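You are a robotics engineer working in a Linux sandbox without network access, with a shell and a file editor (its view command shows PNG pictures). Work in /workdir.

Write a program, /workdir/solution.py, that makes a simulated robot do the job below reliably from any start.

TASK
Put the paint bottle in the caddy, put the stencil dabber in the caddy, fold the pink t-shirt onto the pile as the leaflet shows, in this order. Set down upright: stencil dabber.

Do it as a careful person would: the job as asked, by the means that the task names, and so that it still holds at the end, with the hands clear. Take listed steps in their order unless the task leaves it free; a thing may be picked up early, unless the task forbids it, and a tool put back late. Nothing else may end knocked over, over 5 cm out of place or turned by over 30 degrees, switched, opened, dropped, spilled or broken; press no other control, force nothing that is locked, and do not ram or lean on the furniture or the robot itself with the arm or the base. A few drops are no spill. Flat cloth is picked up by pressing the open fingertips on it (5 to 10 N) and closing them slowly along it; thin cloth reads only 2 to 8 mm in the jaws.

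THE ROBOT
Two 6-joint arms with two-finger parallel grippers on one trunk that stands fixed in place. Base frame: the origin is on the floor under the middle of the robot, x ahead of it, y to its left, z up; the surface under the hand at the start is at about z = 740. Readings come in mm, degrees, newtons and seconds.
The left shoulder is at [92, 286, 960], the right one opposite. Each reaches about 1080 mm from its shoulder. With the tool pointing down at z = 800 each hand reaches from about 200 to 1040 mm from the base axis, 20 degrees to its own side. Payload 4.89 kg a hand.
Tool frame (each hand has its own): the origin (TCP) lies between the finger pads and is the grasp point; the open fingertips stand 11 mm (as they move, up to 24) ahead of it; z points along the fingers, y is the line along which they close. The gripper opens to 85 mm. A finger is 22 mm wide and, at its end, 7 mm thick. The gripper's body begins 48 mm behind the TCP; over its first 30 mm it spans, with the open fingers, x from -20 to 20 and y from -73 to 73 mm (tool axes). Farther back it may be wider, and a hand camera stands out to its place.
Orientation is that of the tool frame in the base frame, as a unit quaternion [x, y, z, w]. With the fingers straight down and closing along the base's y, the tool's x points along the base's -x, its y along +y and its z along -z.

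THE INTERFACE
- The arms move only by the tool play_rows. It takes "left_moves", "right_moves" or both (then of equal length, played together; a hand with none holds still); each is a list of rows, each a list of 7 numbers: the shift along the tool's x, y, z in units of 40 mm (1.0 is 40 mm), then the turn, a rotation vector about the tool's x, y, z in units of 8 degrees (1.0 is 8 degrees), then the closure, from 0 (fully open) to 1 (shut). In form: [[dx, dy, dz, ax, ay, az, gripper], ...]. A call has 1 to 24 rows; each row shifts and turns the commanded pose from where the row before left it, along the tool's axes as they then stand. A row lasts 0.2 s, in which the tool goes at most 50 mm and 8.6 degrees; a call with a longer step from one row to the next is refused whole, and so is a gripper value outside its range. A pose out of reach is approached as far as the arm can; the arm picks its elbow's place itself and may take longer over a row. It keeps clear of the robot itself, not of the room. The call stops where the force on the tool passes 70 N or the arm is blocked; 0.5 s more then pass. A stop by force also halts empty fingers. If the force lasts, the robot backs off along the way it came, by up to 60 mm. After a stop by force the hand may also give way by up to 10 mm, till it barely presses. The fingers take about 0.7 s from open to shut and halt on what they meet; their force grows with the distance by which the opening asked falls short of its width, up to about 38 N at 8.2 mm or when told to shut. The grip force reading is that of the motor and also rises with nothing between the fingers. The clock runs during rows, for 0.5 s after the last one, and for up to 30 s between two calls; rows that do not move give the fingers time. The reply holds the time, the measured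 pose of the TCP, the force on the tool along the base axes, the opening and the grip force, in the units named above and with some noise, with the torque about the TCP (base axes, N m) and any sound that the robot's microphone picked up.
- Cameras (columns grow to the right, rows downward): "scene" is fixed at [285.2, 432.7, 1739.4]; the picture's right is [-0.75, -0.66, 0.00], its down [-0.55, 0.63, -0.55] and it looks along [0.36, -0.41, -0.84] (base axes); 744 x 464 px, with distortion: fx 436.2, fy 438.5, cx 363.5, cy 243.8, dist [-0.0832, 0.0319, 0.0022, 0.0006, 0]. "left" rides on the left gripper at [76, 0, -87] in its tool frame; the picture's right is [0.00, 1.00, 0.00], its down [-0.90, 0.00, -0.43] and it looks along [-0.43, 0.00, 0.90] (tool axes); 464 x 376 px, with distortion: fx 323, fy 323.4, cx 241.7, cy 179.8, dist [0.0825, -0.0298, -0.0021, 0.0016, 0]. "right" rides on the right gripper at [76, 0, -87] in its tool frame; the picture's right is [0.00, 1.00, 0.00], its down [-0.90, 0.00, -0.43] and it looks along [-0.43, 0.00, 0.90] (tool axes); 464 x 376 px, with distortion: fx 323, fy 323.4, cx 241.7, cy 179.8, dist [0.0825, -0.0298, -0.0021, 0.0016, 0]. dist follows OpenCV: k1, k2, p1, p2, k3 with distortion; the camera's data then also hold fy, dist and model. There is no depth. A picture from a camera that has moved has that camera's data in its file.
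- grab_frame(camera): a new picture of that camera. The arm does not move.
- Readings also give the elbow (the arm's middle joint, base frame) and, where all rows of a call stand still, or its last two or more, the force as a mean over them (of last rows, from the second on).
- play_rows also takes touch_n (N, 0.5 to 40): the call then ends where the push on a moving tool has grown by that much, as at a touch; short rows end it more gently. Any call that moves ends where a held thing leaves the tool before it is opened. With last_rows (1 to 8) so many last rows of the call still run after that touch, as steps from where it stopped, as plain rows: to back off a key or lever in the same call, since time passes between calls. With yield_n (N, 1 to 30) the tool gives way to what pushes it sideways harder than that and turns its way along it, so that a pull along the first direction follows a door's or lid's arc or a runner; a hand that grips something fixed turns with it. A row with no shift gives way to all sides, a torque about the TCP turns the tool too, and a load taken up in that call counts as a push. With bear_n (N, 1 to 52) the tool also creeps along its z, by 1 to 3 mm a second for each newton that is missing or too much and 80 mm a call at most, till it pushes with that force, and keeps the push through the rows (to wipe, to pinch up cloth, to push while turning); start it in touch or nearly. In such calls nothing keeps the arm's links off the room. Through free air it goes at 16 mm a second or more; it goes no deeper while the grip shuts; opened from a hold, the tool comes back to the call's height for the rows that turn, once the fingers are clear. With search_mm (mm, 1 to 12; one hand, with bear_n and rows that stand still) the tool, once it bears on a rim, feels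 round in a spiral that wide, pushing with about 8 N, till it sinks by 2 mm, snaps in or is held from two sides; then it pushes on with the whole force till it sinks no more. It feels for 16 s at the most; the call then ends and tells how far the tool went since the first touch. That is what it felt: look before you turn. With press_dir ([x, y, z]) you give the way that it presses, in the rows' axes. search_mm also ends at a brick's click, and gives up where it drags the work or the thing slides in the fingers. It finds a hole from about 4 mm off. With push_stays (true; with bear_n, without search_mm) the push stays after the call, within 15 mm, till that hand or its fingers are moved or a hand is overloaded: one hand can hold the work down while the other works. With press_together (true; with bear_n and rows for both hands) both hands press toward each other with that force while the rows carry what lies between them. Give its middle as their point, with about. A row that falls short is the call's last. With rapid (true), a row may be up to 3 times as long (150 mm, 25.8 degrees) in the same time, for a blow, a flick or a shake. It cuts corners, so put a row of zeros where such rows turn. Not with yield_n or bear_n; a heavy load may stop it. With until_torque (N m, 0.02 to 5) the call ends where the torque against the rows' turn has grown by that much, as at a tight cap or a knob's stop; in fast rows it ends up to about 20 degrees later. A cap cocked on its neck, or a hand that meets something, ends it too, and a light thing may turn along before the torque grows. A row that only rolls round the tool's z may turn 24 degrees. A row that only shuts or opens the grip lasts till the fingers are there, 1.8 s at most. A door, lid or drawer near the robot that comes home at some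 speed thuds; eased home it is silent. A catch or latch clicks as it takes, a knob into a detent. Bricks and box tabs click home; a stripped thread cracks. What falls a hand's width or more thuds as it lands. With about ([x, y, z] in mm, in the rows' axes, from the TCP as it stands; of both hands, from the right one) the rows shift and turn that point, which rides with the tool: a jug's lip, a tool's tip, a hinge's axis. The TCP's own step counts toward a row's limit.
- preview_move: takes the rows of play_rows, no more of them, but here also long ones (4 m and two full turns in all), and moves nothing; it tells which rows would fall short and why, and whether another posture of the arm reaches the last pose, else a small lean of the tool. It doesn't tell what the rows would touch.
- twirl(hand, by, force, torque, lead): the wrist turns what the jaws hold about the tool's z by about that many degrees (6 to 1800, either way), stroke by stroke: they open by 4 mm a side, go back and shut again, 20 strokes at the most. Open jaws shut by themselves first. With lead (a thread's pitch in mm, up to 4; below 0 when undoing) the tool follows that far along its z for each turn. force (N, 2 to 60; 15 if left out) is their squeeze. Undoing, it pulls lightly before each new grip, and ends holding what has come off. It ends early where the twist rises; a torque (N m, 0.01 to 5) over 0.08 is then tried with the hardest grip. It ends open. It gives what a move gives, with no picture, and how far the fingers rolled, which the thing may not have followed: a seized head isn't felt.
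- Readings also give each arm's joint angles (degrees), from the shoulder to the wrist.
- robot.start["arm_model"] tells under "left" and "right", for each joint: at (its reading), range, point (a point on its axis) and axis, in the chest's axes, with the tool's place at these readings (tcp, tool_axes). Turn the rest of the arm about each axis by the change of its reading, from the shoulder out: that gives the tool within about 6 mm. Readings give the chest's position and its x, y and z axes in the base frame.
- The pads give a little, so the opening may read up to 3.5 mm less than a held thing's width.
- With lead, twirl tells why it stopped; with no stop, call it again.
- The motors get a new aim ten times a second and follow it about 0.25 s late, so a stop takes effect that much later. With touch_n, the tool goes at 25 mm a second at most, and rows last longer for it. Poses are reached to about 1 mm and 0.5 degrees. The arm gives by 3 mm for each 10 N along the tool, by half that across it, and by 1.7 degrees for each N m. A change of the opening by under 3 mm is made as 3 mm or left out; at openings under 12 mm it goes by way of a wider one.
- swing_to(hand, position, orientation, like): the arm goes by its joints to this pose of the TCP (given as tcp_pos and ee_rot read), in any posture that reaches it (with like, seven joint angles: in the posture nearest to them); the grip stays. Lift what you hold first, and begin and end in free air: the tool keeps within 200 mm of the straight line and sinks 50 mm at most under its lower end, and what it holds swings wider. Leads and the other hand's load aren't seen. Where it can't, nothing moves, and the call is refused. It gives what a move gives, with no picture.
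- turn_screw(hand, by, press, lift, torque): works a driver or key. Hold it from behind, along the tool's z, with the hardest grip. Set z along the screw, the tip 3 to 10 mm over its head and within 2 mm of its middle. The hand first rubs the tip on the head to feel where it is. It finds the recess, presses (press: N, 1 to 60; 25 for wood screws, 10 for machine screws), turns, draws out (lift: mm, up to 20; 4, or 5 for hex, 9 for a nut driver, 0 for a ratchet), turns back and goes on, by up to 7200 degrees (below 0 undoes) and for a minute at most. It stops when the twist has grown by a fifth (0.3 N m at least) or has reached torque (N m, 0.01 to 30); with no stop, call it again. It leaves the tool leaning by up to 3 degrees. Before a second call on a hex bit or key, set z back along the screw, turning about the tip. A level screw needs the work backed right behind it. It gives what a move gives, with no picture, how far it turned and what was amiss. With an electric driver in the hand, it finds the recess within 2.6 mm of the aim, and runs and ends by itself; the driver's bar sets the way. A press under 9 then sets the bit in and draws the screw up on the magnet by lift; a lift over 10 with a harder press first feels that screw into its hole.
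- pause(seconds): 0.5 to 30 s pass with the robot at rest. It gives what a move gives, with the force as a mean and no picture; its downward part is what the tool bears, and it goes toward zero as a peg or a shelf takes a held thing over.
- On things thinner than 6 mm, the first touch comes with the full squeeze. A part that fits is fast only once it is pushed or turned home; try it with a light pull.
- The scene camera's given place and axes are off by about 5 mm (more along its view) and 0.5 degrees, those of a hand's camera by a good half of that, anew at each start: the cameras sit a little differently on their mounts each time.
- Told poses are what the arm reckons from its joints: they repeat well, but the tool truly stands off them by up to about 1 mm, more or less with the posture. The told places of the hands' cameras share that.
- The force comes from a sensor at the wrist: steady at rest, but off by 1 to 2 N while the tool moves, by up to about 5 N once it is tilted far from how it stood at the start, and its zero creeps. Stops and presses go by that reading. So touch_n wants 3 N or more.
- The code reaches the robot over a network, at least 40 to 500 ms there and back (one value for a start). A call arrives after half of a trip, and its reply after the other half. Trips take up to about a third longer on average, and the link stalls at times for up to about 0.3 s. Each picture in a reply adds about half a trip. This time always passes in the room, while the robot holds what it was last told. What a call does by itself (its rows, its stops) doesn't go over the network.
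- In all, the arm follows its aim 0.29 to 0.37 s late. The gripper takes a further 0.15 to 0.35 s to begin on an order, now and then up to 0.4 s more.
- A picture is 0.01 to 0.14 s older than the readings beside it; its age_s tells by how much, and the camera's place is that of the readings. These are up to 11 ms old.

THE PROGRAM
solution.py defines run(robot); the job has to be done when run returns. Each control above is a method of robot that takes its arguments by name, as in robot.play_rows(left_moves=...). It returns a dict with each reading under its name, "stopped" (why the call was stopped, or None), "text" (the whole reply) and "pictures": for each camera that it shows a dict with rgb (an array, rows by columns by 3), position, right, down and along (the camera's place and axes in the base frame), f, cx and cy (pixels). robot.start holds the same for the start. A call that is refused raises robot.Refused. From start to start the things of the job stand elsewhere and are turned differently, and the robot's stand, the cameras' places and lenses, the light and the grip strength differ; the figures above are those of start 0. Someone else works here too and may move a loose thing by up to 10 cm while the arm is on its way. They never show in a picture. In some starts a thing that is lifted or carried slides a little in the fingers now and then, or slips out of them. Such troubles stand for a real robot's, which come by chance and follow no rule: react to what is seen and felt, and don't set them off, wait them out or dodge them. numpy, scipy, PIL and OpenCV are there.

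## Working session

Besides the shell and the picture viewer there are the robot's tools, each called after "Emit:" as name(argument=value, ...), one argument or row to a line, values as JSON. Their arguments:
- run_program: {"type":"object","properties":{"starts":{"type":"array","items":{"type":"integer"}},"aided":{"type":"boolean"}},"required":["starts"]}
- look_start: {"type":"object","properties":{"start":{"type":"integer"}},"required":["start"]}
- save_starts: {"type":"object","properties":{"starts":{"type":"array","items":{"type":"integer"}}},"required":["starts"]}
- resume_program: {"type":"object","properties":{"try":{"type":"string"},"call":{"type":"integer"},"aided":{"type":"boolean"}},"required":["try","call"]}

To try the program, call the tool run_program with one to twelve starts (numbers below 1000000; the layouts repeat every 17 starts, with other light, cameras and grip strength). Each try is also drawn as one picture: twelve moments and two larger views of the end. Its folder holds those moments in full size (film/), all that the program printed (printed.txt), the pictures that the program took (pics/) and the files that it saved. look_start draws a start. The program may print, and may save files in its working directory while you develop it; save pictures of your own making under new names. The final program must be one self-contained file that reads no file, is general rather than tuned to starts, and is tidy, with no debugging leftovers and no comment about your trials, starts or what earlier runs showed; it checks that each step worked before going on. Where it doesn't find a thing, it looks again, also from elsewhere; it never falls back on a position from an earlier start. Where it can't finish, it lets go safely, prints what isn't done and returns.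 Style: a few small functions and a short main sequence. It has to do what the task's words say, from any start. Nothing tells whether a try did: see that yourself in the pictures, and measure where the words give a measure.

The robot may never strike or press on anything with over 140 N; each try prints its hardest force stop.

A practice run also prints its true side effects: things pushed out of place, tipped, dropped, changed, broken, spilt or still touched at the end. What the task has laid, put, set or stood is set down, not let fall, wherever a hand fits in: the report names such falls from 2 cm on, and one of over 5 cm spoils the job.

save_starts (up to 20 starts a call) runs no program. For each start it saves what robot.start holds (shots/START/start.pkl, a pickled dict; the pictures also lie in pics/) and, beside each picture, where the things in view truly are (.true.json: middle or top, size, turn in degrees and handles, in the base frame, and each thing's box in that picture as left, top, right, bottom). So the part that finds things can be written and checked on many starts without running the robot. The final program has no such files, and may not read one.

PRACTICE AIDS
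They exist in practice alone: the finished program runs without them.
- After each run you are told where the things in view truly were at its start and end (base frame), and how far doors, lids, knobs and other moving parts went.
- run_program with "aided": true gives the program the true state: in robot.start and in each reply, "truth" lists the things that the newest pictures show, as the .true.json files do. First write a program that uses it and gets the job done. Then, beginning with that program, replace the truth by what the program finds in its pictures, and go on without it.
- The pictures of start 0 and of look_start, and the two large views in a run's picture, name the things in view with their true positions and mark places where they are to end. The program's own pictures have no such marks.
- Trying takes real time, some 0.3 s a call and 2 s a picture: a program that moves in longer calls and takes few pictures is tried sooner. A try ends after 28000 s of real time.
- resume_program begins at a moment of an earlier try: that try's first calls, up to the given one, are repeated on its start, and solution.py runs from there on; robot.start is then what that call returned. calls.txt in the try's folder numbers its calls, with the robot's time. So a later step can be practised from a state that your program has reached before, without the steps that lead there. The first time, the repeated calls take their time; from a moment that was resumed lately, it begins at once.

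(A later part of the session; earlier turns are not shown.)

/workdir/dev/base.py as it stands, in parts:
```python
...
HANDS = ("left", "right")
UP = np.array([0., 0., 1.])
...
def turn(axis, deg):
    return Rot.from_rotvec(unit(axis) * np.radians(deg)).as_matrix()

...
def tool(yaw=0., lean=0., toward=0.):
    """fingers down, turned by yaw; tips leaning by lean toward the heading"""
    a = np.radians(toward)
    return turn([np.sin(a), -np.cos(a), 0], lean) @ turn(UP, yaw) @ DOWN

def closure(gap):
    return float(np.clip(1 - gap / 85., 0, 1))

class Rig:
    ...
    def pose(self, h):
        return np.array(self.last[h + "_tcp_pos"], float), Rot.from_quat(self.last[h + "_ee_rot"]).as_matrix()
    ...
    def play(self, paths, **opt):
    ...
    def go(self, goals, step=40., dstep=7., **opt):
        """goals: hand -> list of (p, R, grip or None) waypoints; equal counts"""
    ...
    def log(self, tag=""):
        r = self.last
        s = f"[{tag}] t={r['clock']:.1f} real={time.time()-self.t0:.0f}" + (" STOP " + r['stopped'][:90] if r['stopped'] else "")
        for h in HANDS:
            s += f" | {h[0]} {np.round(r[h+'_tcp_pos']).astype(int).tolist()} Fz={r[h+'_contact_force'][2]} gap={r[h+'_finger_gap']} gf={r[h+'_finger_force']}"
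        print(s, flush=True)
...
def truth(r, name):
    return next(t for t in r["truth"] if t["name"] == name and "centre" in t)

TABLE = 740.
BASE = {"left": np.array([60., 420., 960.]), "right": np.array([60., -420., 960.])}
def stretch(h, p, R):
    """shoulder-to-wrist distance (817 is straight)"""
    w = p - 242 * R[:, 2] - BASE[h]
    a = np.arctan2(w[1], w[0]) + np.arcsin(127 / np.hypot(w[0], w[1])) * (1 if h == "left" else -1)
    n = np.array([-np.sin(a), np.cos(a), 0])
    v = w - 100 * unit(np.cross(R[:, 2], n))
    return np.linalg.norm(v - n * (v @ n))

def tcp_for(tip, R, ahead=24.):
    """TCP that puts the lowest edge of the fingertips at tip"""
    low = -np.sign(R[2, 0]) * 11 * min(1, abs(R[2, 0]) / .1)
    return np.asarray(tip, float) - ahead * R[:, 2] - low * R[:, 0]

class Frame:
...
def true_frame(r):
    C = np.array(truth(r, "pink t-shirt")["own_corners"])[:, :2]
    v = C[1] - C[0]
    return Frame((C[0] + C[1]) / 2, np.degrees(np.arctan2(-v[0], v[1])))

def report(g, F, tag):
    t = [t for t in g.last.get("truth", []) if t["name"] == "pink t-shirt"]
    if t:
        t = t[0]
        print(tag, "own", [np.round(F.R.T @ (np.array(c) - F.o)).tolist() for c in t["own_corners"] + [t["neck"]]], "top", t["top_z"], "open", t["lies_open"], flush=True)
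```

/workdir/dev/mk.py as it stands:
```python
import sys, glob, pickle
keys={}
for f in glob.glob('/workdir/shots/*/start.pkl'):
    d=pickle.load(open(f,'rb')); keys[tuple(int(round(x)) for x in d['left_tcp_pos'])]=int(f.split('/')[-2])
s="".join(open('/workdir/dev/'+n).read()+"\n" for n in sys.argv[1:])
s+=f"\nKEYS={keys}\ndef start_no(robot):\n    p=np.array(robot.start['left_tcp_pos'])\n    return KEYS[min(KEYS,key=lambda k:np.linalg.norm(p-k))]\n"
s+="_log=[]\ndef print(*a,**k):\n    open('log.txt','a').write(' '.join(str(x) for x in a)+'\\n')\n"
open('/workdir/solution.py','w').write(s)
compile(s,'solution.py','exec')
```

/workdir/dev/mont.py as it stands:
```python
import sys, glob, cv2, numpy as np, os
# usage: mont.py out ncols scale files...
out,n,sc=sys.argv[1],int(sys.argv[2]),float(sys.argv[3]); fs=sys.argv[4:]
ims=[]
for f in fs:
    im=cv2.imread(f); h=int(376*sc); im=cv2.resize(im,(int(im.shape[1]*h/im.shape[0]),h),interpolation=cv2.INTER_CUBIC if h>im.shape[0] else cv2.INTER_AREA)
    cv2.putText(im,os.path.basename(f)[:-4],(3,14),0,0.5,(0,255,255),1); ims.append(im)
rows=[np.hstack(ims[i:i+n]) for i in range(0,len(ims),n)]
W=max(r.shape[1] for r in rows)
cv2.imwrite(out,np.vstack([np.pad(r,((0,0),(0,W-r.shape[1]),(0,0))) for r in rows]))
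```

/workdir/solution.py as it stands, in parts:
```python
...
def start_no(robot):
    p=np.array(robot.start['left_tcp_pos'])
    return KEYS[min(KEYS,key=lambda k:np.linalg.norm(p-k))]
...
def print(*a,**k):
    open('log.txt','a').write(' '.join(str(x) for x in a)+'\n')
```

View /tmp/o.png

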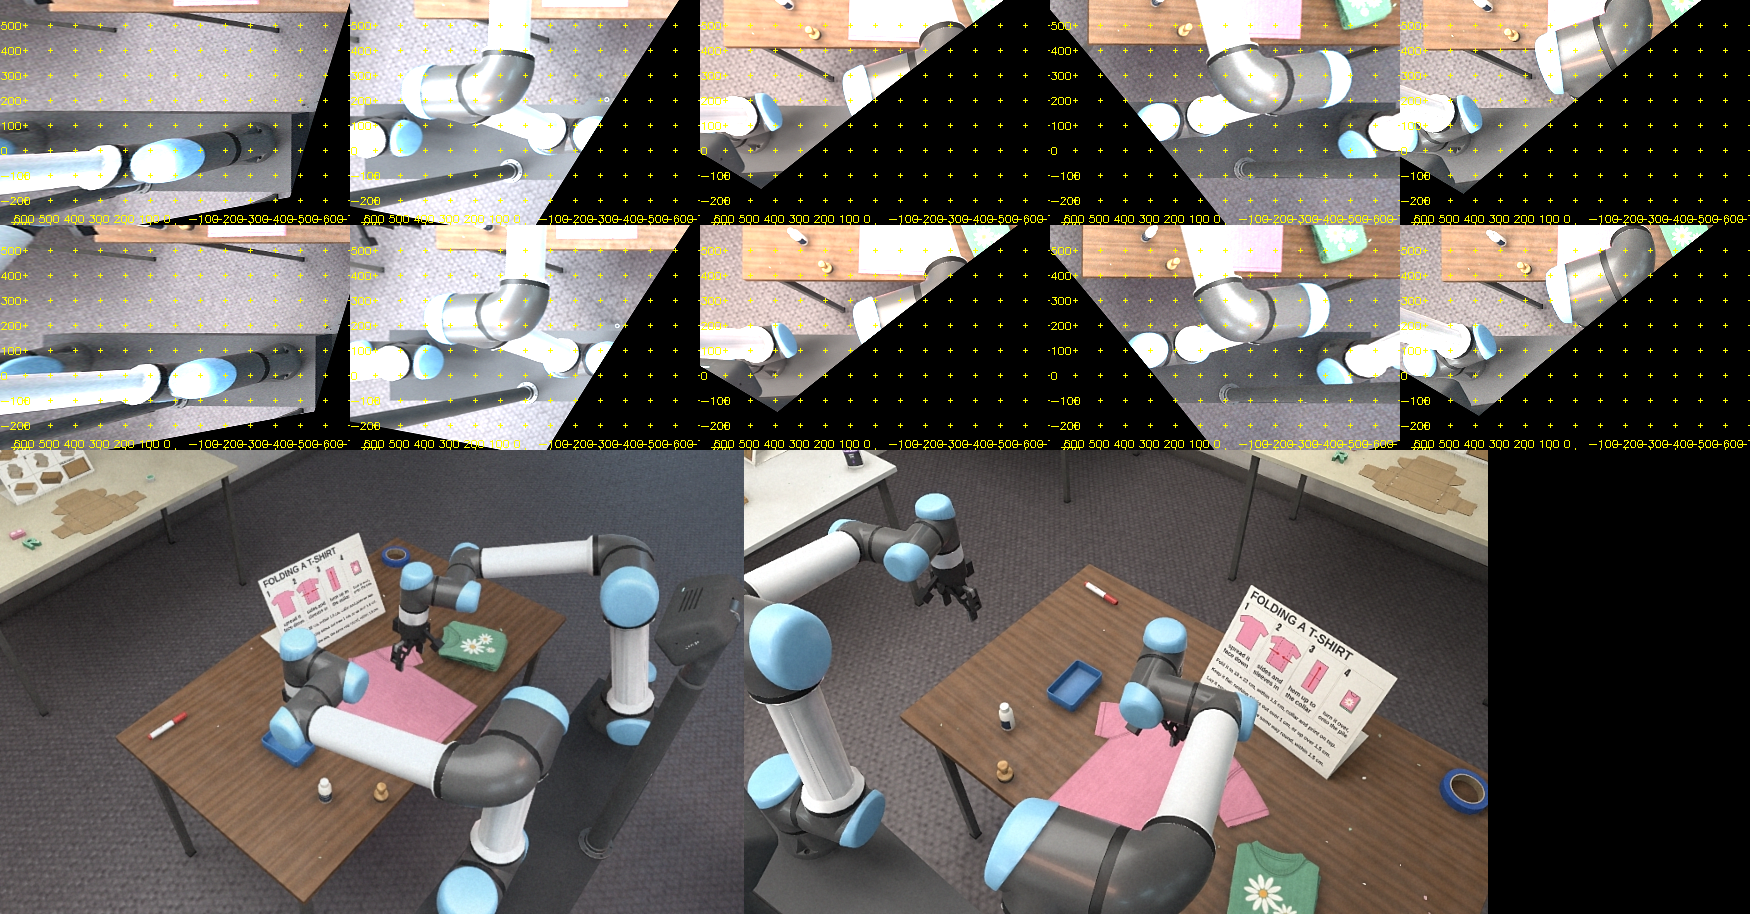

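```bash
cd /workdir
cat > dev/vis.py <<'EOF'

from scipy.optimize import least_squares

def project(pic, points):
    d = np.asarray(points, float) - pic["position"]
    z = np.maximum(d @ pic["along"], 1.)
    x, y = np.clip(d @ pic["right"] / z, -1.5, 1.5), np.clip(d @ pic["down"] / z, -1.5, 1.5)
    k1, k2, p1, p2, k3 = pic["dist"]
    r2 = x * x + y * y
    g = 1 + k1 * r2 + k2 * r2 ** 2 + k3 * r2 ** 3
    return np.stack([pic["f"] * (x * g + 2 * p1 * x * y + p2 * (r2 + 2 * x * x)) + pic["cx"],
                     pic["fy"] * (y * g + p1 * (r2 + 2 * y * y) + 2 * p2 * x * y) + pic["cy"]], -1)

def on_plane(pic, pixels, z):
    K = np.array([[pic["f"], 0, pic["cx"]], [0, pic["fy"], pic["cy"]], [0, 0, 1]])
    n = cv2.undistortPoints(np.asarray(pixels, float).reshape(-1, 1, 2), K, np.asarray(pic["dist"], float))[:, 0]
    d = n[:, :1] * pic["right"] + n[:, 1:] * pic["down"] + pic["along"]
    return pic["position"] + d * ((z - pic["position"][2]) / np.minimum(d[:, 2:], -1e-3))

def hidden(pic, p, R, gap):
    """pixels behind the hand's own fingers, or on the picture's rim"""
    out = np.ones(pic["rgb"].shape[:2], np.uint8)
    out[3:-3, 3:-3] = 0
    tip = 26 - 12 * (gap / 85) ** 2.5
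    for s in (-1, 1):
        pts = [(x, s * y, z) for x in (-14, 14) for y, z in
               [(gap / 2 - 3, tip), (gap / 2 + 11, tip), (gap / 2 + 24, tip - 30), (gap / 2 - 3, -45)]]
        pts += [(x, s * y, z) for x in (-20, 20) for y, z in [(gap / 2 + 30, tip - 45), (75, -55), (gap / 2, -55)]]
        cv2.fillConvexPoly(out, cv2.convexHull(project(pic, p + np.array(pts) @ R.T).astype(np.int32)), 1)
    return out > 0

def colours(pic):
    rgb = cv2.GaussianBlur(pic["rgb"].astype(np.float32), (0, 0), .8) + 1
    a, b = np.log(rgb[..., 0] / rgb[..., 1]), np.log(rgb[..., 2] / rgb[..., 1])
    return {"pink": (a + b > .26) & (b > -.06) & (a > .17) & (rgb[..., 0] > 70),
            "green": (a < -.08) & (b < a * .1 - .02),
            "blue": (b - a > .3) & (b > .1),
            "wood": (a - b > .25) & (a > .1) & (b < -.06),
            "floor": (np.abs(a - b) < .25) & (a + b < .26) & (a > -.08)}

def largest(mask, clean=3):
    m = cv2.morphologyEx(mask.astype(np.uint8), cv2.MORPH_OPEN, np.ones((clean, clean), np.uint8))
    n, lab, st, _ = cv2.connectedComponentsWithStats(m)
    return lab == 1 + np.argmax(st[1:, 4]) if n > 1 else m > 0

def outline(pic, colour, z):
    m = largest(colours(pic)[colour] & ~pic["hidden"])
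    cs, _ = cv2.findContours(m.astype(np.uint8), cv2.RETR_EXTERNAL, cv2.CHAIN_APPROX_NONE)
    if not cs:
        return np.zeros((0, 3))
    c = np.vstack(cs)[:, 0]
    near = cv2.dilate(pic["hidden"].astype(np.uint8), np.ones((7, 7), np.uint8)) > 0
    c = c[~near[c[:, 1], c[:, 0]]]
    return on_plane(pic, c, z) if len(c) else np.zeros((0, 3))

HALF = np.array([(0, 167), (263, 167), (249, 206), (338, 261), (409, 140), (440, 66), (451, 54), (438, 28), (435, 0)], float)
SHIRT = np.vstack([HALF, HALF[-2::-1] * [1, -1]])

def distance(q, poly):
    a, d = poly, np.roll(poly, -1, 0) - poly
    t = np.clip(((q[:, None] - a) * d).sum(-1) / (d * d).sum(-1), 0, 1)
    return np.linalg.norm(q[:, None] - a - t[..., None] * d, axis=-1).min(1)

def local(F, pts):
    return ((pts - F.o) @ F.R)[:, :2]

def fit_frame(pts, poly, guess, scales=(30, 8, 2)):
    x = [guess.o[0], guess.o[1], guess.yaw]
    for s in scales:
        x = least_squares(lambda x: distance(local(Frame(x[:2], x[2]), pts[::2]), poly), x, loss="cauchy", f_scale=s, x_scale=[1, 1, .2]).x
    F = Frame(x[:2], x[2])
    return F, np.mean(distance(local(F, pts), poly) < 5)

def table_edge(pics, y):
    """frame on the table's near edge, at y"""
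    pts = []
    for pic in pics:
        c = colours(pic)
        wood = cv2.morphologyEx((c["wood"] & ~pic["hidden"]).astype(np.uint8), cv2.MORPH_OPEN, np.ones((3, 3), np.uint8))
        floor = cv2.morphologyEx((c["floor"] & ~pic["hidden"]).astype(np.uint8), cv2.MORPH_OPEN, np.ones((9, 9), np.uint8))
        rim = (wood > cv2.erode(wood, np.ones((3, 3), np.uint8))) & (cv2.dilate(floor, np.ones((7, 7), np.uint8)) > 0)
        pts.append(on_plane(pic, np.argwhere(rim)[:, ::-1], TABLE))
    pts = np.vstack(pts)
    best = (0, 0, 0)
    for yaw in np.arange(-10, 10.1, .25):
        u = pts[:, 0] + (pts[:, 1] - y) * np.tan(np.radians(yaw))
        n, e = np.histogram(u, np.arange(250, 700, 2.))
        n = n[1:] + n[:-1]
        best = max(best, (n.max(), e[n.argmax() + 1], yaw))
    u = pts[:, 0] + (pts[:, 1] - y) * np.tan(np.radians(best[2]))
    k = np.abs(u - best[1]) < 4
    slope, x = np.polyfit(pts[k, 1] - y, pts[k, 0], 1)
    return Frame((x, y), -np.degrees(np.arctan(slope)))

CAM_AT, CAM_TILT = np.array([76., 0, -87]), 25.5

def view_pose(eye, yaw=0., tilt=0.):
    """tool pose with the camera at eye, looking forward of straight down by tilt"""
    R = tool(yaw, tilt - CAM_TILT, yaw)
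    return np.asarray(eye, float) - R @ CAM_AT, R

def shot(g, h):
    r = g.robot.grab_frame(camera=h)
    pic = {k: np.asarray(v) if k in ("position", "right", "down", "along") else v for k, v in r["pictures"][h].items()}
    if "truth" in r:
        g.last["truth"] = r["truth"]
    if h != "scene":
        pic["hidden"] = hidden(pic, *g.pose(h), g.last[h + "_finger_gap"])
    return pic

def keep(name, pics, F, z=745., box=(-60, 480, -290, 290), marks=()):
    """dev: save a top view"""
    us, vs = np.arange(box[1], box[0], -1.), np.arange(box[3], box[2], -1.)
    U, V = np.meshgrid(us, vs, indexing="ij")
    P = F.o + np.dstack([U, V, np.full_like(U, z - TABLE)]) @ F.R.T
    out = np.zeros(U.shape + (3,), np.uint8); best = np.full(U.shape, 1e9)
    for pic in pics:
        uv = project(pic, P).astype(np.float32)
        ok = cv2.remap((~pic["hidden"]).astype(np.uint8), uv[..., 0], uv[..., 1], 0) > 0
        d = np.where(ok, np.linalg.norm(P - pic["position"], axis=-1), 1e9)
        im = cv2.remap(pic["rgb"], uv[..., 0], uv[..., 1], cv2.INTER_CUBIC)
        out[d < best] = im[d < best]; best = np.minimum(best, d)
    for poly in marks:
        cv2.polylines(out, [np.array([(box[3] - v, box[1] - u) for u, v in poly]).round().astype(np.int32)], True, (0, 255, 255), 1)
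    cv2.imwrite(name + ".png", out[..., ::-1])
EOF
cat > dev/e4.py <<'EOF'
PARK = (np.array([400, 330, 1050.]), tool(0), 0.)

def see_shirt(g, guess, name, first=False):
    pics = []
    for u in (60, 330):
        eye = guess(u - 90, 0, 440)
        g.go({"right": (*view_pose(eye, 0, 22), 0.), "left": PARK}, step=48, dstep=8.4)
        pics.append(shot(g, "right"))
    pts = np.vstack([outline(p, "pink", 743) for p in pics])
    F, good = fit_frame(pts, SHIRT, guess, (30, 8, 2) if first else (6, 2))
    keep(name, pics, F, marks=[[(0, 90), (450, 90), (450, -90), (0, -90)]] if not first else [SHIRT])
    print(name, "frame", F.o.round(1), round(F.yaw, 2), "good", round(good, 2)); report(g, F, name)
    return F, pics, local(F, pts)

def slide(g, F, E, overhang, u, push):
    d = (F.o - E.o) @ E.R[:, 0] + overhang
    T = Frame(F.o - d * E.R[:, 0], E.yaw + np.clip(F.yaw - E.yaw, -1, 1))
    print("slide", d, T.yaw - F.yaw)
    way = {}
    for h, s in (("left", 1), ("right", -1)):
        R = tool(F.yaw); uu = max(u, overhang + 22)
        way[h] = [(tcp_for(F(uu, s * 159, z), R), R, 1.) for z in (120, 10, 2 - push)] + [(tcp_for(T(uu, s * 159, z), R), R, 1.) for z in (2 - push, 12, 100)]
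    g.go({h: w[:2] for h, w in way.items()}, step=48)
    g.go({h: w[2:3] for h, w in way.items()}, step=7); g.log("slide press")
    g.go({h: w[3:] for h, w in way.items()}, step=12); g.log("slid")
    return T

def reaching(h, tip, yaw, limit=800):
    radial = np.degrees(np.arctan2(*(tip - BASE[h])[1::-1]))
    for lean in range(0, 45, 3):
        d = np.clip(radial - yaw, -lean, lean) * .8
        R = tool(yaw + d, lean, yaw + d)
        if stretch(h, tcp_for(tip, R), R) < limit: break
    return lean, d

def side_fold(g, F, s, creases, G=30, e=3, hem_u=40):
    spots = {"left": (hem_u, 167.), "right": (337., 260.)}
    way, paths = {}, {}
    n = 14
    for (h, (u, v)), crease in zip(spots.items(), creases):
        v0 = v + e - G / 2
        lean, dy = reaching(h, F(u, s * v0), F.yaw)
        print(h, "lean", lean, dy)
        R = tool(F.yaw + dy, lean, F.yaw + dy)
        way[h] = [(tcp_for(F(u, s * v0, z), R), R, closure(G)) for z in (110, 10, -1.5)]
        L = v0 - crease
        end = 4 if h == "left" else 9
        paths[h] = []
        for t in np.arange(1, n + 1) / n:
            k = (1 - np.cos(np.pi * t)) / 2
            z = 0.72 * L * np.sin(np.pi * k) ** .9 + end * k
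            a = F.yaw + dy * (1 - k * (1 if h == "left" else 2))
            R = tool(a, lean, a)
            paths[h].append((tcp_for(F(u, s * (v0 - (2 * L - SHORT[h]) * k), 2 + z), R), R, 1.))
    g.go({h: w[:2] for h, w in way.items()}, step=48)
    g.go({h: w[2:] for h, w in way.items()}, step=7); g.log("press")
    g.last = g.robot.play_rows(**{h + "_moves": [[0]*6 + [1.]] for h in HANDS})
    g.grip = {h: 1. for h in HANDS}; g.log("pinch")
    g.play(paths); g.log("end"); shot(g, "left"); shot(g, "right")
    goals = {}
    for h in HANDS:
        p, R, _ = paths[h][-1]
        q = p - s * F.R[:, 1] * SWEEP + [0, 0, 4]
        goals[h] = [(p, R, closure(26)), (q, R, None), (q + [0, 0, 30], R, None), (q + [0, 0, 110], R, None)]
    g.go(goals, step=40); g.log("free")

SHORT = {"left": 10, "right": 14}
SWEEP = 0

def edge_tool(F, side, pitch, splay):
    return F.R @ turn([0, 1, 0], pitch) @ turn(UP, -side * splay) @ tool(-side * 90, 90, 0)

def take_edge(g, F, spots, pitch, splay, over, z=3.):
    """spots: hand -> (u of the table's edge, v)"""
    way = {}
    for h, (u, v) in spots.items():
        R = edge_tool(F, 1 if h == "left" else -1, pitch, splay)
        P = F(u - 4, v, z) - 24 * R[:, 2]
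        back = F.R[:, 0] * -over * (1 - np.cos(np.radians(pitch))) * .7
        way[h] = [(P - 45 * R[:, 2] + [0, 0, 90], R, closure(70)), (P - 45 * R[:, 2] - 12 * F.R[:, 0], R, None), (P + 5 * R[:, 2], R, None),
                  (P + back / 2 + [0, 0, 2], R, closure(30)), (P + back + [0, 0, 4], R, 1.), (None,)]
    g.go({h: w[:1] for h, w in way.items()}, step=48, dstep=8.4)
    g.go({h: w[1:3] for h, w in way.items()}, step=30); g.log("at edge")
    for h in spots: shot(g, h)
    g.go({h: w[3:] for h, w in way.items()}, step=3); g.log("edge grip")
    for h in spots: shot(g, h)

def smooth(points, n):
    from scipy.interpolate import PchipInterpolator
    points = np.array(points, float)
    s = np.r_[0, np.cumsum(np.linalg.norm(np.diff(points[:, :2], axis=0), axis=1))]
    t = np.arange(1, n + 1) / n
    return PchipInterpolator(s, points)((t - np.sin(2 * np.pi * t) / (2 * np.pi) * .7) * s[-1])

def hem_up(g, F, E, mid, pitch):
    ue = (E.o - F.o) @ E.R[:, 0]
    splay = 14
    vs = {"left": mid + 58, "right": mid - 58}
    take_edge(g, F, {h: (ue, v) for h, v in vs.items()}, pitch, splay, ue)
    def path(points, n):
        out = {}
        for h, v in vs.items():
            out[h] = []
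            for u, z, p in smooth(points, n):
                R = edge_tool(F, 1 if h == "left" else -1, p, splay)
                out[h].append((F(ue + u, v, z) - 24 * R[:, 2], R, 1.))
        return out
    g.play(path([(-10, 7, pitch), (-70, 90, 60), (-105, 245, 75)], 12)); g.log("pulled")
    shot(g, "scene"); report(g, F, "pulled")
    g.play(path([(-105, 245, 75), (0, 205, 85), (90, 135, 90), (135, 80, 90)], 12)); g.log("over collar")
    pics = [shot(g, h) for h in HANDS]; shot(g, "scene"); report(g, F, "over collar")
    neck = (np.array(truth(g.last, "pink t-shirt")["neck"]) - F.o) @ F.R[:, 0] - ue
    print("neck from edge", neck)
    end = neck - 12
    g.play(path([(135, 80, 90), ((135 + end) / 2 + 8, 50, 92), (end, 19, 95)], 6)); g.log("on collar")
    pics = [shot(g, h) for h in HANDS]
    g.go({h: [(None, None, closure(40)), (g.pose(h)[0] + [8, 0, 25],), (g.pose(h)[0] + [8, 0, 110],)] for h in HANDS}, step=30); g.log("free")
    return Frame(F(ue + neck - 435, 0), F.yaw)

def see_packet(g, F, name, z=752, colour="pink"):
    g.go({"right": (*view_pose(F(-10, 0, 400), 0, 14), 0.), "left": PARK}, step=48, dstep=8.4)
    pic = shot(g, "right")
    q = local(F, outline(pic, colour, z))
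    (cu, cv), (a, b), ang = cv2.minAreaRect(q.astype(np.float32))
    if ang > 45: a, b, ang = b, a, ang - 90
    P = Frame(F(cu, cv), F.yaw + ang)
    print(name, "centre", P.o.round(1), "yaw", round(P.yaw, 1), "size", round(a), round(b)); report(g, P, name)
    keep(name, [pic], P, z, (-170, 170, -150, 150), [[(-110, 90), (110, 90), (110, -90), (-110, -90)]])
    return P, a, b

def run(robot):
    g = Rig(robot)
    no = start_no(robot)
    global SWEEP
    u, push, SWEEP, pitch = {9: (45, 3.5, 0, 50), 1: (45, 3.5, 20, 50), 6: (45, 3.5, 0, 45), 0: (45, 2.5, 20, 55), 8: (45, 3.5, 20, 40), 2: (45, 3.5, 0, 50)}[no]
    F, pics, q = see_shirt(g, true_frame(robot.start), "a_flat", True)
    E = table_edge(pics, F.o[1]); print("edge", E.o, E.yaw)
    F = slide(g, F, E, 24, u, push)
    F, pics, q = see_shirt(g, F, "b_slid", True)
    side_fold(g, F, -1, (90, 90))
    F, pics, q = see_shirt(g, F, "c_one")
    c = [-np.median(q[(abs(q[:, 0] - u) < 30) & (q[:, 1] < 0), 1]) for u in (60, 340)]; print("crease", c)
    side_fold(g, F, 1, (90, 90))
    F, pics, q = see_shirt(g, F, "d_two")
    c = np.array([[np.median(q[(abs(q[:, 0] - u) < 30) & (s * q[:, 1] > 0), 1]) for u in (60, 200, 340)] for s in (1, -1)]); print("creases", c.round(1).tolist())
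    F = hem_up(g, F, E, c[:, 0].mean(), pitch)
    P, a, b = see_packet(g, Frame(F(335, 0), F.yaw), "e_packet")
    print("overhang", (E.o - P(-a / 2, 0)) @ E.R[:, 0])
    shot(g, "scene")
EOF
python3 dev/mk.py base.py vis.py e4.py
```

```text
(no output)
```

Emit:
run_program(
  starts=[9,1,6,0,8,2],
  aided=true,
)

```text
start 9: the program crashed; ended at 74 s after 39 calls; force stops 0; side effects: none; picture: runs/006_start9/film.png
truly, at the start (base frame, mm): paint bottle middle [610.0, 96.0, 782.0], turned -133.0 degrees; caddy top [734.0, 216.0, 744.0], turned -60.0 degrees; stencil dabber middle [546.0, 195.0, 768.0], turned -60.0 degrees; pink t-shirt middle [637.0, -120.0, 742.0], its own corners (two of the hem, then the upper outer ends) [[408.0, -290.0, 742.0], [403.0, 43.0, 742.0], [748.0, 134.0, 742.0], [755.0, -371.0, 743.0]], the middle of its top edge [840.0, -117.0, 742.0], 100% lying open; caddy middle [734.0, 216.0, 757.0], turned -60.0 degrees
truly, at the end (base frame, mm): paint bottle middle [610.0, 96.0, 782.0], turned -133.0 degrees; caddy top [734.0, 216.0, 744.0], turned -61.0 degrees; stencil dabber middle [546.0, 195.0, 768.0], turned -60.0 degrees; pink t-shirt middle [603.0, -132.0, 746.0], its own corners (two of the hem, then the upper outer ends) [[380.0, -164.0, 740.0], [372.0, -121.0, 749.0], [716.0, -194.0, 759.0], [714.0, -67.0, 754.0]], the middle of its top edge [803.0, -117.0, 742.0], 50% lying open; folded green t-shirt middle [640.0, -522.0, 771.0], turned -100.0 degrees; folded green t-shirt middle [637.0, -535.0, 750.0], turned -103.0 degrees
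Traceback (most recent call last):
  File "solution.py", line 395, in run
    F = hem_up(g, F, E, c[:, 0].mean(), pitch)
  File "solution.py", line 348, in hem_up
    take_edge(g, F, {h: (ue, v) for h, v in vs.items()}, pitch, splay, ue)
    ~~~~~~~~~^^^^^^^^^^^^^^^^^^^^^^^^^^^^^^^^^^^^^^^^^^^^^^^^^^^^^^^^^^^^^
  File "solution.py", line 334, in take_edge
    g.go({h: w[3:] for h, w in way.items()}, step=3); g.log("edge grip")
    ~~~~^^^^^^^^^^^^^^^^^^^^^^^^^^^^^^^^^^^^^^^^^^^^
  File "solution.py", line 77, in go
    return self.play(paths, **opt)
           ~~~~~~~~~^^^^^^^^^^^^^^
  File "solution.py", line 49, in play
    self.last = self.robot.play_rows(**{h + "_moves": self.rows(h, p) for h, p in part.items()}, **opt)
                ~~~~~~~~~~~~~~~~~~~~^^^^^^^^^^^^^^^^^^^^^^^^^^^^^^^^^^^^^^^^^^^^^^^^^^^^^^^^^^^^^^^^^^^
Refused: row 1 steps farther than a row can; nothing moved

start 1: the program crashed; ended at 60 s after 39 calls; force stops 0; side effects: none; picture: runs/006_start1/film.png
truly, at the start (base frame, mm): paint bottle middle [559.0, 314.0, 782.0], turned -149.0 degrees; caddy top [760.0, 255.0, 744.0], turned -87.0 degrees; stencil dabber middle [444.0, 212.0, 768.0], turned 11.0 degrees; pink t-shirt middle [654.0, -85.0, 742.0], its own corners (two of the hem, then the upper outer ends) [[418.0, -245.0, 742.0], [427.0, 88.0, 742.0], [776.0, 164.0, 743.0], [762.0, -341.0, 743.0]], the middle of its top edge [857.0, -91.0, 742.0], 100% lying open; caddy middle [760.0, 255.0, 757.0], turned -87.0 degrees; folded green t-shirt middle [578.0, -447.0, 771.0], turned -70.0 degrees
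truly, at the end (base frame, mm): paint bottle middle [559.0, 314.0, 782.0], turned -149.0 degrees; caddy top [760.0, 255.0, 744.0], turned -87.0 degrees; stencil dabber middle [444.0, 212.0, 768.0], turned 11.0 degrees; pink t-shirt middle [601.0, -79.0, 746.0], its own corners (two of the hem, then the upper outer ends) [[378.0, -121.0, 751.0], [376.0, -63.0, 751.0], [720.0, -137.0, 755.0], [700.0, -16.0, 754.0]], the middle of its top edge [802.0, -77.0, 742.0], 49% lying open; folded green t-shirt middle [578.0, -447.0, 771.0], turned -70.0 degrees; folded green t-shirt middle [581.0, -453.0, 750.0], turned -73.0 degrees
Traceback (most recent call last):
  File "solution.py", line 395, in run
    F = hem_up(g, F, E, c[:, 0].mean(), pitch)
  File "solution.py", line 348, in hem_up
    take_edge(g, F, {h: (ue, v) for h, v in vs.items()}, pitch, splay, ue)
    ~~~~~~~~~^^^^^^^^^^^^^^^^^^^^^^^^^^^^^^^^^^^^^^^^^^^^^^^^^^^^^^^^^^^^^
  File "solution.py", line 334, in take_edge
    g.go({h: w[3:] for h, w in way.items()}, step=3); g.log("edge grip")
    ~~~~^^^^^^^^^^^^^^^^^^^^^^^^^^^^^^^^^^^^^^^^^^^^
  File "solution.py", line 77, in go
    return self.play(paths, **opt)
           ~~~~~~~~~^^^^^^^^^^^^^^
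  File "solution.py", line 49, in play
    self.last = self.robot.play_rows(**{h + "_moves": self.rows(h, p) for h, p in part.items()}, **opt)
                ~~~~~~~~~~~~~~~~~~~~^^^^^^^^^^^^^^^^^^^^^^^^^^^^^^^^^^^^^^^^^^^^^^^^^^^^^^^^^^^^^^^^^^^
Refused: row 1 steps farther than a row can; nothing moved

start 6: the program crashed; ended at 5 s after 4 calls; force stops 0; side effects: none; picture: runs/006_start6/film.png
truly, at the start (base frame, mm): paint bottle middle [443.0, 307.0, 782.0], turned 64.0 degrees; caddy top [613.0, 185.0, 744.0], turned -20.0 degrees; stencil dabber middle [474.0, 200.0, 768.0], turned 9.0 degrees; pink t-shirt middle [704.0, -145.0, 742.0], its own corners (two of the hem, then the upper outer ends) [[475.0, -314.0, 742.0], [471.0, 19.0, 742.0], [816.0, 109.0, 743.0], [822.0, -396.0, 743.0]], the middle of its top edge [907.0, -143.0, 742.0], 100% lying open; caddy middle [613.0, 185.0, 757.0], turned -20.0 degrees
truly, at the end (base frame, mm): paint bottle middle [443.0, 307.0, 782.0], turned 64.0 degrees; caddy top [613.0, 185.0, 744.0], turned -20.0 degrees; stencil dabber middle [474.0, 200.0, 768.0], turned 9.0 degrees; pink t-shirt middle [704.0, -145.0, 742.0], its own corners (two of the hem, then the upper outer ends) [[475.0, -314.0, 742.0], [471.0, 19.0, 742.0], [816.0, 109.0, 743.0], [822.0, -396.0, 743.0]], the middle of its top edge [907.0, -143.0, 742.0], 100% lying open; caddy middle [613.0, 185.0, 757.0], turned -20.0 degrees; leaflet middle [1055.0, -284.0, 873.0], turned -88.0 degrees
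Traceback (most recent call last):
  File "solution.py", line 386, in run
    E = table_edge(pics, F.o[1]); print("edge", E.o, E.yaw)
  File "solution.py", line 215, in table_edge
    slope, x = np.polyfit(pts[k, 1] - y, pts[k, 0], 1)
               ~~~~~~~~~~^^^^^^^^^^^^^^^^^^^^^^^^^^^^^
TypeError: expected non-empty vector for x

start 0: the program ran to its end; ended at 81 s after 53 calls; force stops 0; side effects: none; picture: runs/006_start0/film.png
truly, at the start (base frame, mm): paint bottle middle [562.0, 117.0, 782.0], turned -47.0 degrees; caddy top [738.0, 243.0, 744.0], turned -56.0 degrees; stencil dabber middle [591.0, 323.0, 768.0], turned 76.0 degrees; pink t-shirt middle [752.0, -125.0, 742.0], its own corners (two of the hem, then the upper outer ends) [[526.0, -298.0, 742.0], [516.0, 35.0, 742.0], [859.0, 130.0, 743.0], [874.0, -374.0, 743.0]], the middle of its top edge [955.0, -119.0, 742.0], 100% lying open; caddy middle [738.0, 243.0, 757.0], turned -56.0 degrees
truly, at the end (base frame, mm): paint bottle middle [562.0, 117.0, 782.0], turned -47.0 degrees; caddy top [738.0, 243.0, 744.0], turned -56.0 degrees; stencil dabber middle [591.0, 323.0, 768.0], turned 76.0 degrees; pink t-shirt middle [563.0, -145.0, 753.0], its own corners (two of the hem, then the upper outer ends) [[680.0, -151.0, 742.0], [669.0, -119.0, 744.0], [580.0, -213.0, 757.0], [579.0, -79.0, 752.0]], the middle of its top edge [668.0, -145.0, 742.0], 24% lying open

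start 8: the program ran to its end; ended at 83 s after 53 calls; force stops 0; side effects: none; picture: runs/006_start8/film.png
truly, at the start (base frame, mm): paint bottle middle [735.0, 200.0, 782.0], turned -16.0 degrees; caddy top [854.0, 248.0, 744.0], turned -109.0 degrees; stencil dabber middle [746.0, 131.0, 768.0], turned 115.0 degrees; pink t-shirt middle [850.0, -121.0, 742.0], its own corners (two of the hem, then the upper outer ends) [[608.0, -271.0, 742.0], [630.0, 61.0, 742.0], [982.0, 123.0, 743.0], [947.0, -380.0, 743.0]], the middle of its top edge [1052.0, -134.0, 742.0], 100% lying open; caddy middle [854.0, 248.0, 757.0], turned -109.0 degrees
truly, at the end (base frame, mm): paint bottle middle [735.0, 200.0, 782.0], turned -16.0 degrees; caddy top [854.0, 248.0, 744.0], turned -109.0 degrees; stencil dabber middle [746.0, 131.0, 768.0], turned 115.0 degrees; pink t-shirt middle [609.0, -109.0, 752.0], its own corners (two of the hem, then the upper outer ends) [[739.0, -120.0, 742.0], [738.0, -94.0, 742.0], [618.0, -182.0, 756.0], [618.0, -48.0, 755.0]], the middle of its top edge [704.0, -115.0, 741.0], 23% lying open

start 2: the program crashed; ended at 66 s after 39 calls; force stops 0; side effects: none; picture: runs/006_start2/film.png
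truly, at the start (base frame, mm): paint bottle middle [561.0, 17.0, 782.0], turned -84.0 degrees; caddy top [627.0, 177.0, 744.0], turned 94.0 degrees; stencil dabber middle [796.0, 16.0, 768.0], turned -172.0 degrees; pink t-shirt middle [775.0, -293.0, 742.0], its own corners (two of the hem, then the upper outer ends) [[551.0, -469.0, 742.0], [537.0, -137.0, 742.0], [879.0, -36.0, 743.0], [901.0, -540.0, 743.0]], the middle of its top edge [978.0, -284.0, 742.0], 100% lying open; caddy middle [627.0, 177.0, 757.0], turned 94.0 degrees
truly, at the end (base frame, mm): paint bottle middle [561.0, 17.0, 782.0], turned -84.0 degrees; caddy top [627.0, 177.0, 744.0], turned 94.0 degrees; stencil dabber middle [796.0, 16.0, 768.0], turned -172.0 degrees; pink t-shirt middle [696.0, -305.0, 746.0], its own corners (two of the hem, then the upper outer ends) [[491.0, -357.0, 769.0], [465.0, -287.0, 750.0], [811.0, -357.0, 757.0], [813.0, -233.0, 749.0]], the middle of its top edge [895.0, -293.0, 742.0], 48% lying open; folded green t-shirt middle [692.0, -671.0, 771.0], turned -77.0 degrees; folded green t-shirt middle [694.0, -673.0, 750.0], turned -80.0 degrees
Traceback (most recent call last):
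  File "solution.py", line 395, in run
    F = hem_up(g, F, E, c[:, 0].mean(), pitch)
  File "solution.py", line 348, in hem_up
    take_edge(g, F, {h: (ue, v) for h, v in vs.items()}, pitch, splay, ue)
    ~~~~~~~~~^^^^^^^^^^^^^^^^^^^^^^^^^^^^^^^^^^^^^^^^^^^^^^^^^^^^^^^^^^^^^
  File "solution.py", line 334, in take_edge
    g.go({h: w[3:] for h, w in way.items()}, step=3); g.log("edge grip")
    ~~~~^^^^^^^^^^^^^^^^^^^^^^^^^^^^^^^^^^^^^^^^^^^^
  File "solution.py", line 77, in go
    return self.play(paths, **opt)
           ~~~~~~~~~^^^^^^^^^^^^^^
  File "solution.py", line 49, in play
    self.last = self.robot.play_rows(**{h + "_moves": self.rows(h, p) for h, p in part.items()}, **opt)
                ~~~~~~~~~~~~~~~~~~~~^^^^^^^^^^^^^^^^^^^^^^^^^^^^^^^^^^^^^^^^^^^^^^^^^^^^^^^^^^^^^^^^^^^
Refused: row 1 steps farther than a row can; nothing moved
```

```bash
cd /workdir/runs; ls -d *; d=$(ls -d *_start0 | tail -1); ls $d; cat $(find $d -name log.txt) | cut -c1-200
```

```text
002_start0
003_start1
003_start6
003_start9
005_start103
005_start120
005_start137
005_start154
005_start171
005_start18
005_start188
005_start205
005_start35
005_start52
005_start69
005_start86
006_start0
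006_start1
006_start2
006_start6
006_start8
006_start9
a_flat.png
b_slid.png
c_one.png
calls.txt
d_two.png
e_packet.png
film
film.png
log.txt
pics
printed.txt
solution.py
a_flat frame [ 520.3 -132.9  740. ] 1.6 good 1.0
a_flat own [[1.0, -165.0, 2.0], [0.0, 168.0, 2.0], [346.0, 253.0, 3.0], [347.0, -251.0, 3.0], [435.0, 2.0, 2.0]] top 750.0 open 1.0
edge [ 500.18177988 -132.92073083  740.        ] -0.038470830741874566
slide 44.08819808780811 -0.6411324294940536
[slide press] t=8.7 real=14 | l [562, 27, 766] Fz=6.4 gap=0.0 gf=30.5 | r [572, -291, 765] Fz=3.7 gap=0.0 gf=30.5
[slid] t=12.3 real=30 | l [519, 27, 861] Fz=0.3 gap=0.0 gf=30.0 | r [524, -290, 862] Fz=-1.5 gap=0.0 gf=30.7
b_slid frame [ 479.3 -131.2  740. ] 0.74 good 0.94
b_slid own [[4.0, -165.0, -9.0], [7.0, 164.0, -16.0], [346.0, 253.0, 3.0], [347.0, -250.0, 3.0], [434.0, 2.0, 2.0]] top 749.0 open 1.0
left lean 0 0.0
right lean 0 0.0
[press] t=22.5 real=44 | l [521, -286, 766] Fz=5.6 gap=30.4 gf=0.0 | r [820, -375, 766] Fz=6.9 gap=30.4 gf=0.4
[pinch] t=24.0 real=54 | l [522, -285, 767] Fz=7.0 gap=3.5 gf=37.7 | r [820, -374, 766] Fz=7.1 gap=1.9 gf=37.5
[end] t=27.6 real=95 | l [519, -167, 770] Fz=6.9 gap=3.5 gf=37.7 | r [816, -74, 772] Fz=1.8 gap=1.9 gf=37.2
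[free] t=30.7 real=125 | l [519, -145, 880] Fz=-0.3 gap=26.2 gf=0.1 | r [816, -53, 888] Fz=-0.4 gap=25.9 gf=0.0
c_one frame [ 478.1 -143.9  740. ] 0.19 good 0.62
c_one own [[5.0, -4.0, 16.0], [5.0, 167.0, -12.0], [346.0, 255.0, 2.0], [343.0, 71.0, 12.0], [433.0, 3.0, 2.0]] top 759.0 open 0.75
crease [np.float64(77.2873686101143), np.float64(81.91076172091087)]
left lean 0 0.0
right lean 6 4.800000000000001
[press] t=40.4 real=145 | l [519, 11, 766] Fz=4.1 gap=30.4 gf=0.4 | r [823, 106, 766] Fz=3.4 gap=30.1 gf=0.8
[pinch] t=46.1 real=179 | l [518, 10, 766] Fz=7.5 gap=3.2 gf=37.6 | r [823, 106, 767] Fz=5.0 gap=2.6 gf=5.4
[end] t=49.7 real=200 | l [517, -108, 769] Fz=6.4 gap=3.2 gf=37.1 | r [824, -198, 773] Fz=0.7 gap=2.6 gf=4.8
[free] t=51.8 real=212 | l [518, -128, 881] Fz=0.0 gap=25.9 gf=0.1 | r [824, -217, 889] Fz=-0.4 gap=26.2 gf=0.1
d_two frame [ 470.6 -136.   740. ] 0.59 good 0.2
d_two own [[8.0, -11.0, 14.0], [8.0, 11.0, 12.0], [348.0, -68.0, 19.0], [345.0, 66.0, 13.0], [434.0, 1.0, 2.0]] top 769.0 open 0.48
creases [[81.4, 82.2, 81.3], [-83.3, -85.3, -86.8]]
[at edge] t=62.5 real=220 | l [486, -75, 758] Fz=-0.3 gap=70.1 gf=0.0 | r [486, -199, 758] Fz=1.5 gap=71.0 gf=0.1
[edge grip] t=65.0 real=231 | l [473, -74, 766] Fz=-0.8 gap=2.6 gf=37.6 | r [475, -201, 767] Fz=0.7 gap=3.2 gf=6.8
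[pulled] t=68.6 real=257 | l [389, -73, 1007] Fz=-0.6 gap=1.9 gf=37.9 | r [389, -201, 1007] Fz=-0.4 gap=3.2 gf=6.9
pulled own [[-93.0, -26.0, 250.0], [-81.0, 12.0, 248.0], [112.0, -77.0, 19.0], [110.0, 56.0, 12.0], [199.0, -10.0, 2.0]] top 1002.0 open 0.33
[over collar] t=72.0 real=282 | l [634, -72, 843] Fz=0.1 gap=1.9 gf=38.1 | r [636, -200, 842] Fz=0.2 gap=3.2 gf=6.3
over collar own [[167.0, -14.0, 95.0], [182.0, 22.0, 67.0], [110.0, -77.0, 19.0], [109.0, 56.0, 12.0], [199.0, -11.0, 2.0]] top 837.0 open 0.24
neck from edge 169.71729802394805
[on collar] t=74.5 real=304 | l [659, -71, 782] Fz=0.6 gap=1.6 gf=38.1 | r [660, -199, 782] Fz=0.4 gap=3.2 gf=6.8
[free] t=77.2 real=319 | l [667, -72, 892] Fz=-0.5 gap=39.7 gf=0.0 | r [669, -198, 892] Fz=-0.8 gap=40.0 gf=0.0
e_packet centre [ 573.7 -144.9  740. ] yaw 3.2 size 216 177
e_packet own [[106.0, -12.0, 2.0], [97.0, 21.0, 4.0], [2.0, -68.0, 17.0], [9.0, 66.0, 12.0], [94.0, -5.0, 2.0]] top 788.0 open 0.24
overhang 34.47557775684985
```

```bash
cd /workdir/runs; for s in 9 1 2; do grep -E "at edge|edge \[" 006_start$s/log.txt | cut -c1-260; tail -3 006_start$s/calls.txt| tr '\n' ';'; done; grep -E "own|crease|lean|pinch|grip|overh|packet" 006_start8/log.txt | cut -c1-170; python3 ../dev/mont.py /tmp/a.png 5 0.85 $(for s in 0 8 9 1 2; do ls 006_start$s/{c_one,d_two,e_packet}.png 2>/dev/null; done) 006_start0/b_slid.png 006_start8/b_slid.png 006_start6/a_flat.png
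```

```text
edge [ 396.11348921 -125.57182142  740.        ] -0.5845518786661532
[at edge] t=68.7 real=242 | l [347, -48, 877] Fz=1.2 gap=71.3 gf=0.2 | r [389, -210, 908] Fz=0.0 gap=70.4 gf=0.2
36 69.0 s grab_frame;37 69.4 s grab_frame;38 73.3 s play_rows;edge [396.76852411 -76.25891691 740.        ] 0.18580516384300957
[at edge] t=54.9 real=200 | l [345, -14, 862] Fz=0.5 gap=69.8 gf=0.0 | r [363, -160, 890] Fz=-1.4 gap=70.6 gf=0.1
36 55.0 s grab_frame;37 55.2 s grab_frame;38 60.2 s play_rows;edge [ 502.37539555 -303.33510707  740.        ] 0.4186209600951169
[at edge] t=60.2 real=195 | l [448, -242, 862] Fz=1.1 gap=69.1 gf=0.2 | r [464, -392, 886] Fz=1.0 gap=69.1 gf=0.0
36 60.3 s grab_frame;37 60.4 s grab_frame;38 66.4 s play_rows;a_flat own [[-1.0, -171.0, 2.0], [1.0, 162.0, 2.0], [348.0, 246.0, 3.0], [344.0, -259.0, 3.0], [434.0, -7.0, 2.0]] top 748.0 open 1.0
b_slid own [[5.0, -170.0, -13.0], [1.0, 161.0, -5.0], [346.0, 247.0, 3.0], [344.0, -258.0, 2.0], [432.0, -7.0, 2.0]] top 747.0 open 1.0
left lean 0 0.0
right lean 0 0.0
[pinch] t=29.1 real=86 | l [570, -256, 766] Fz=7.3 gap=4.0 gf=21.8 | r [866, -354, 766] Fz=7.2 gap=4.0 gf=5.8
c_one own [[2.0, 2.0, 12.0], [4.0, 161.0, -7.0], [346.0, 248.0, 2.0], [344.0, 80.0, 14.0], [432.0, -5.0, 2.0]] top 760.0 open 0.73
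crease [np.float64(70.22974189807336), np.float64(72.1751778307249)]
left lean 0 0.0
right lean 21 16.8
[pinch] t=47.1 real=179 | l [572, 39, 766] Fz=8.5 gap=4.0 gf=22.1 | r [872, 129, 768] Fz=5.5 gap=2.4 gf=22.1
d_two own [[5.0, -8.0, 9.0], [6.0, 4.0, 13.0], [348.0, -72.0, 19.0], [346.0, 61.0, 16.0], [435.0, -6.0, 2.0]] top 765.0 open 0.45
creases [[82.4, 84.7, 84.0], [-77.9, -75.2, -75.8]]
[edge grip] t=67.4 real=255 | l [527, -41, 762] Fz=0.5 gap=4.4 gf=5.3 | r [527, -168, 762] Fz=-2.3 gap=7.6 gf=3.4
pulled own [[-69.0, -6.0, 266.0], [-73.0, 6.0, 268.0], [97.0, -75.0, 20.0], [96.0, 58.0, 15.0], [183.0, -7.0, 2.0]] top 1008.0 open 0.29
over collar own [[183.0, -6.0, 94.0], [188.0, 14.0, 89.0], [96.0, -75.0, 21.0], [94.0, 59.0, 15.0], [183.0, -8.0, 2.0]] top 841.0 open 0.21
e_packet centre [ 628.1 -105.6  740. ] yaw -0.2 size 226 169
e_packet own [[111.0, -14.0, 2.0], [110.0, 12.0, 2.0], [-10.0, -76.0, 16.0], [-10.0, 58.0, 15.0], [76.0, -9.0, 1.0]] top 778.0 open 0.23
overhang 37.86105410997087
```

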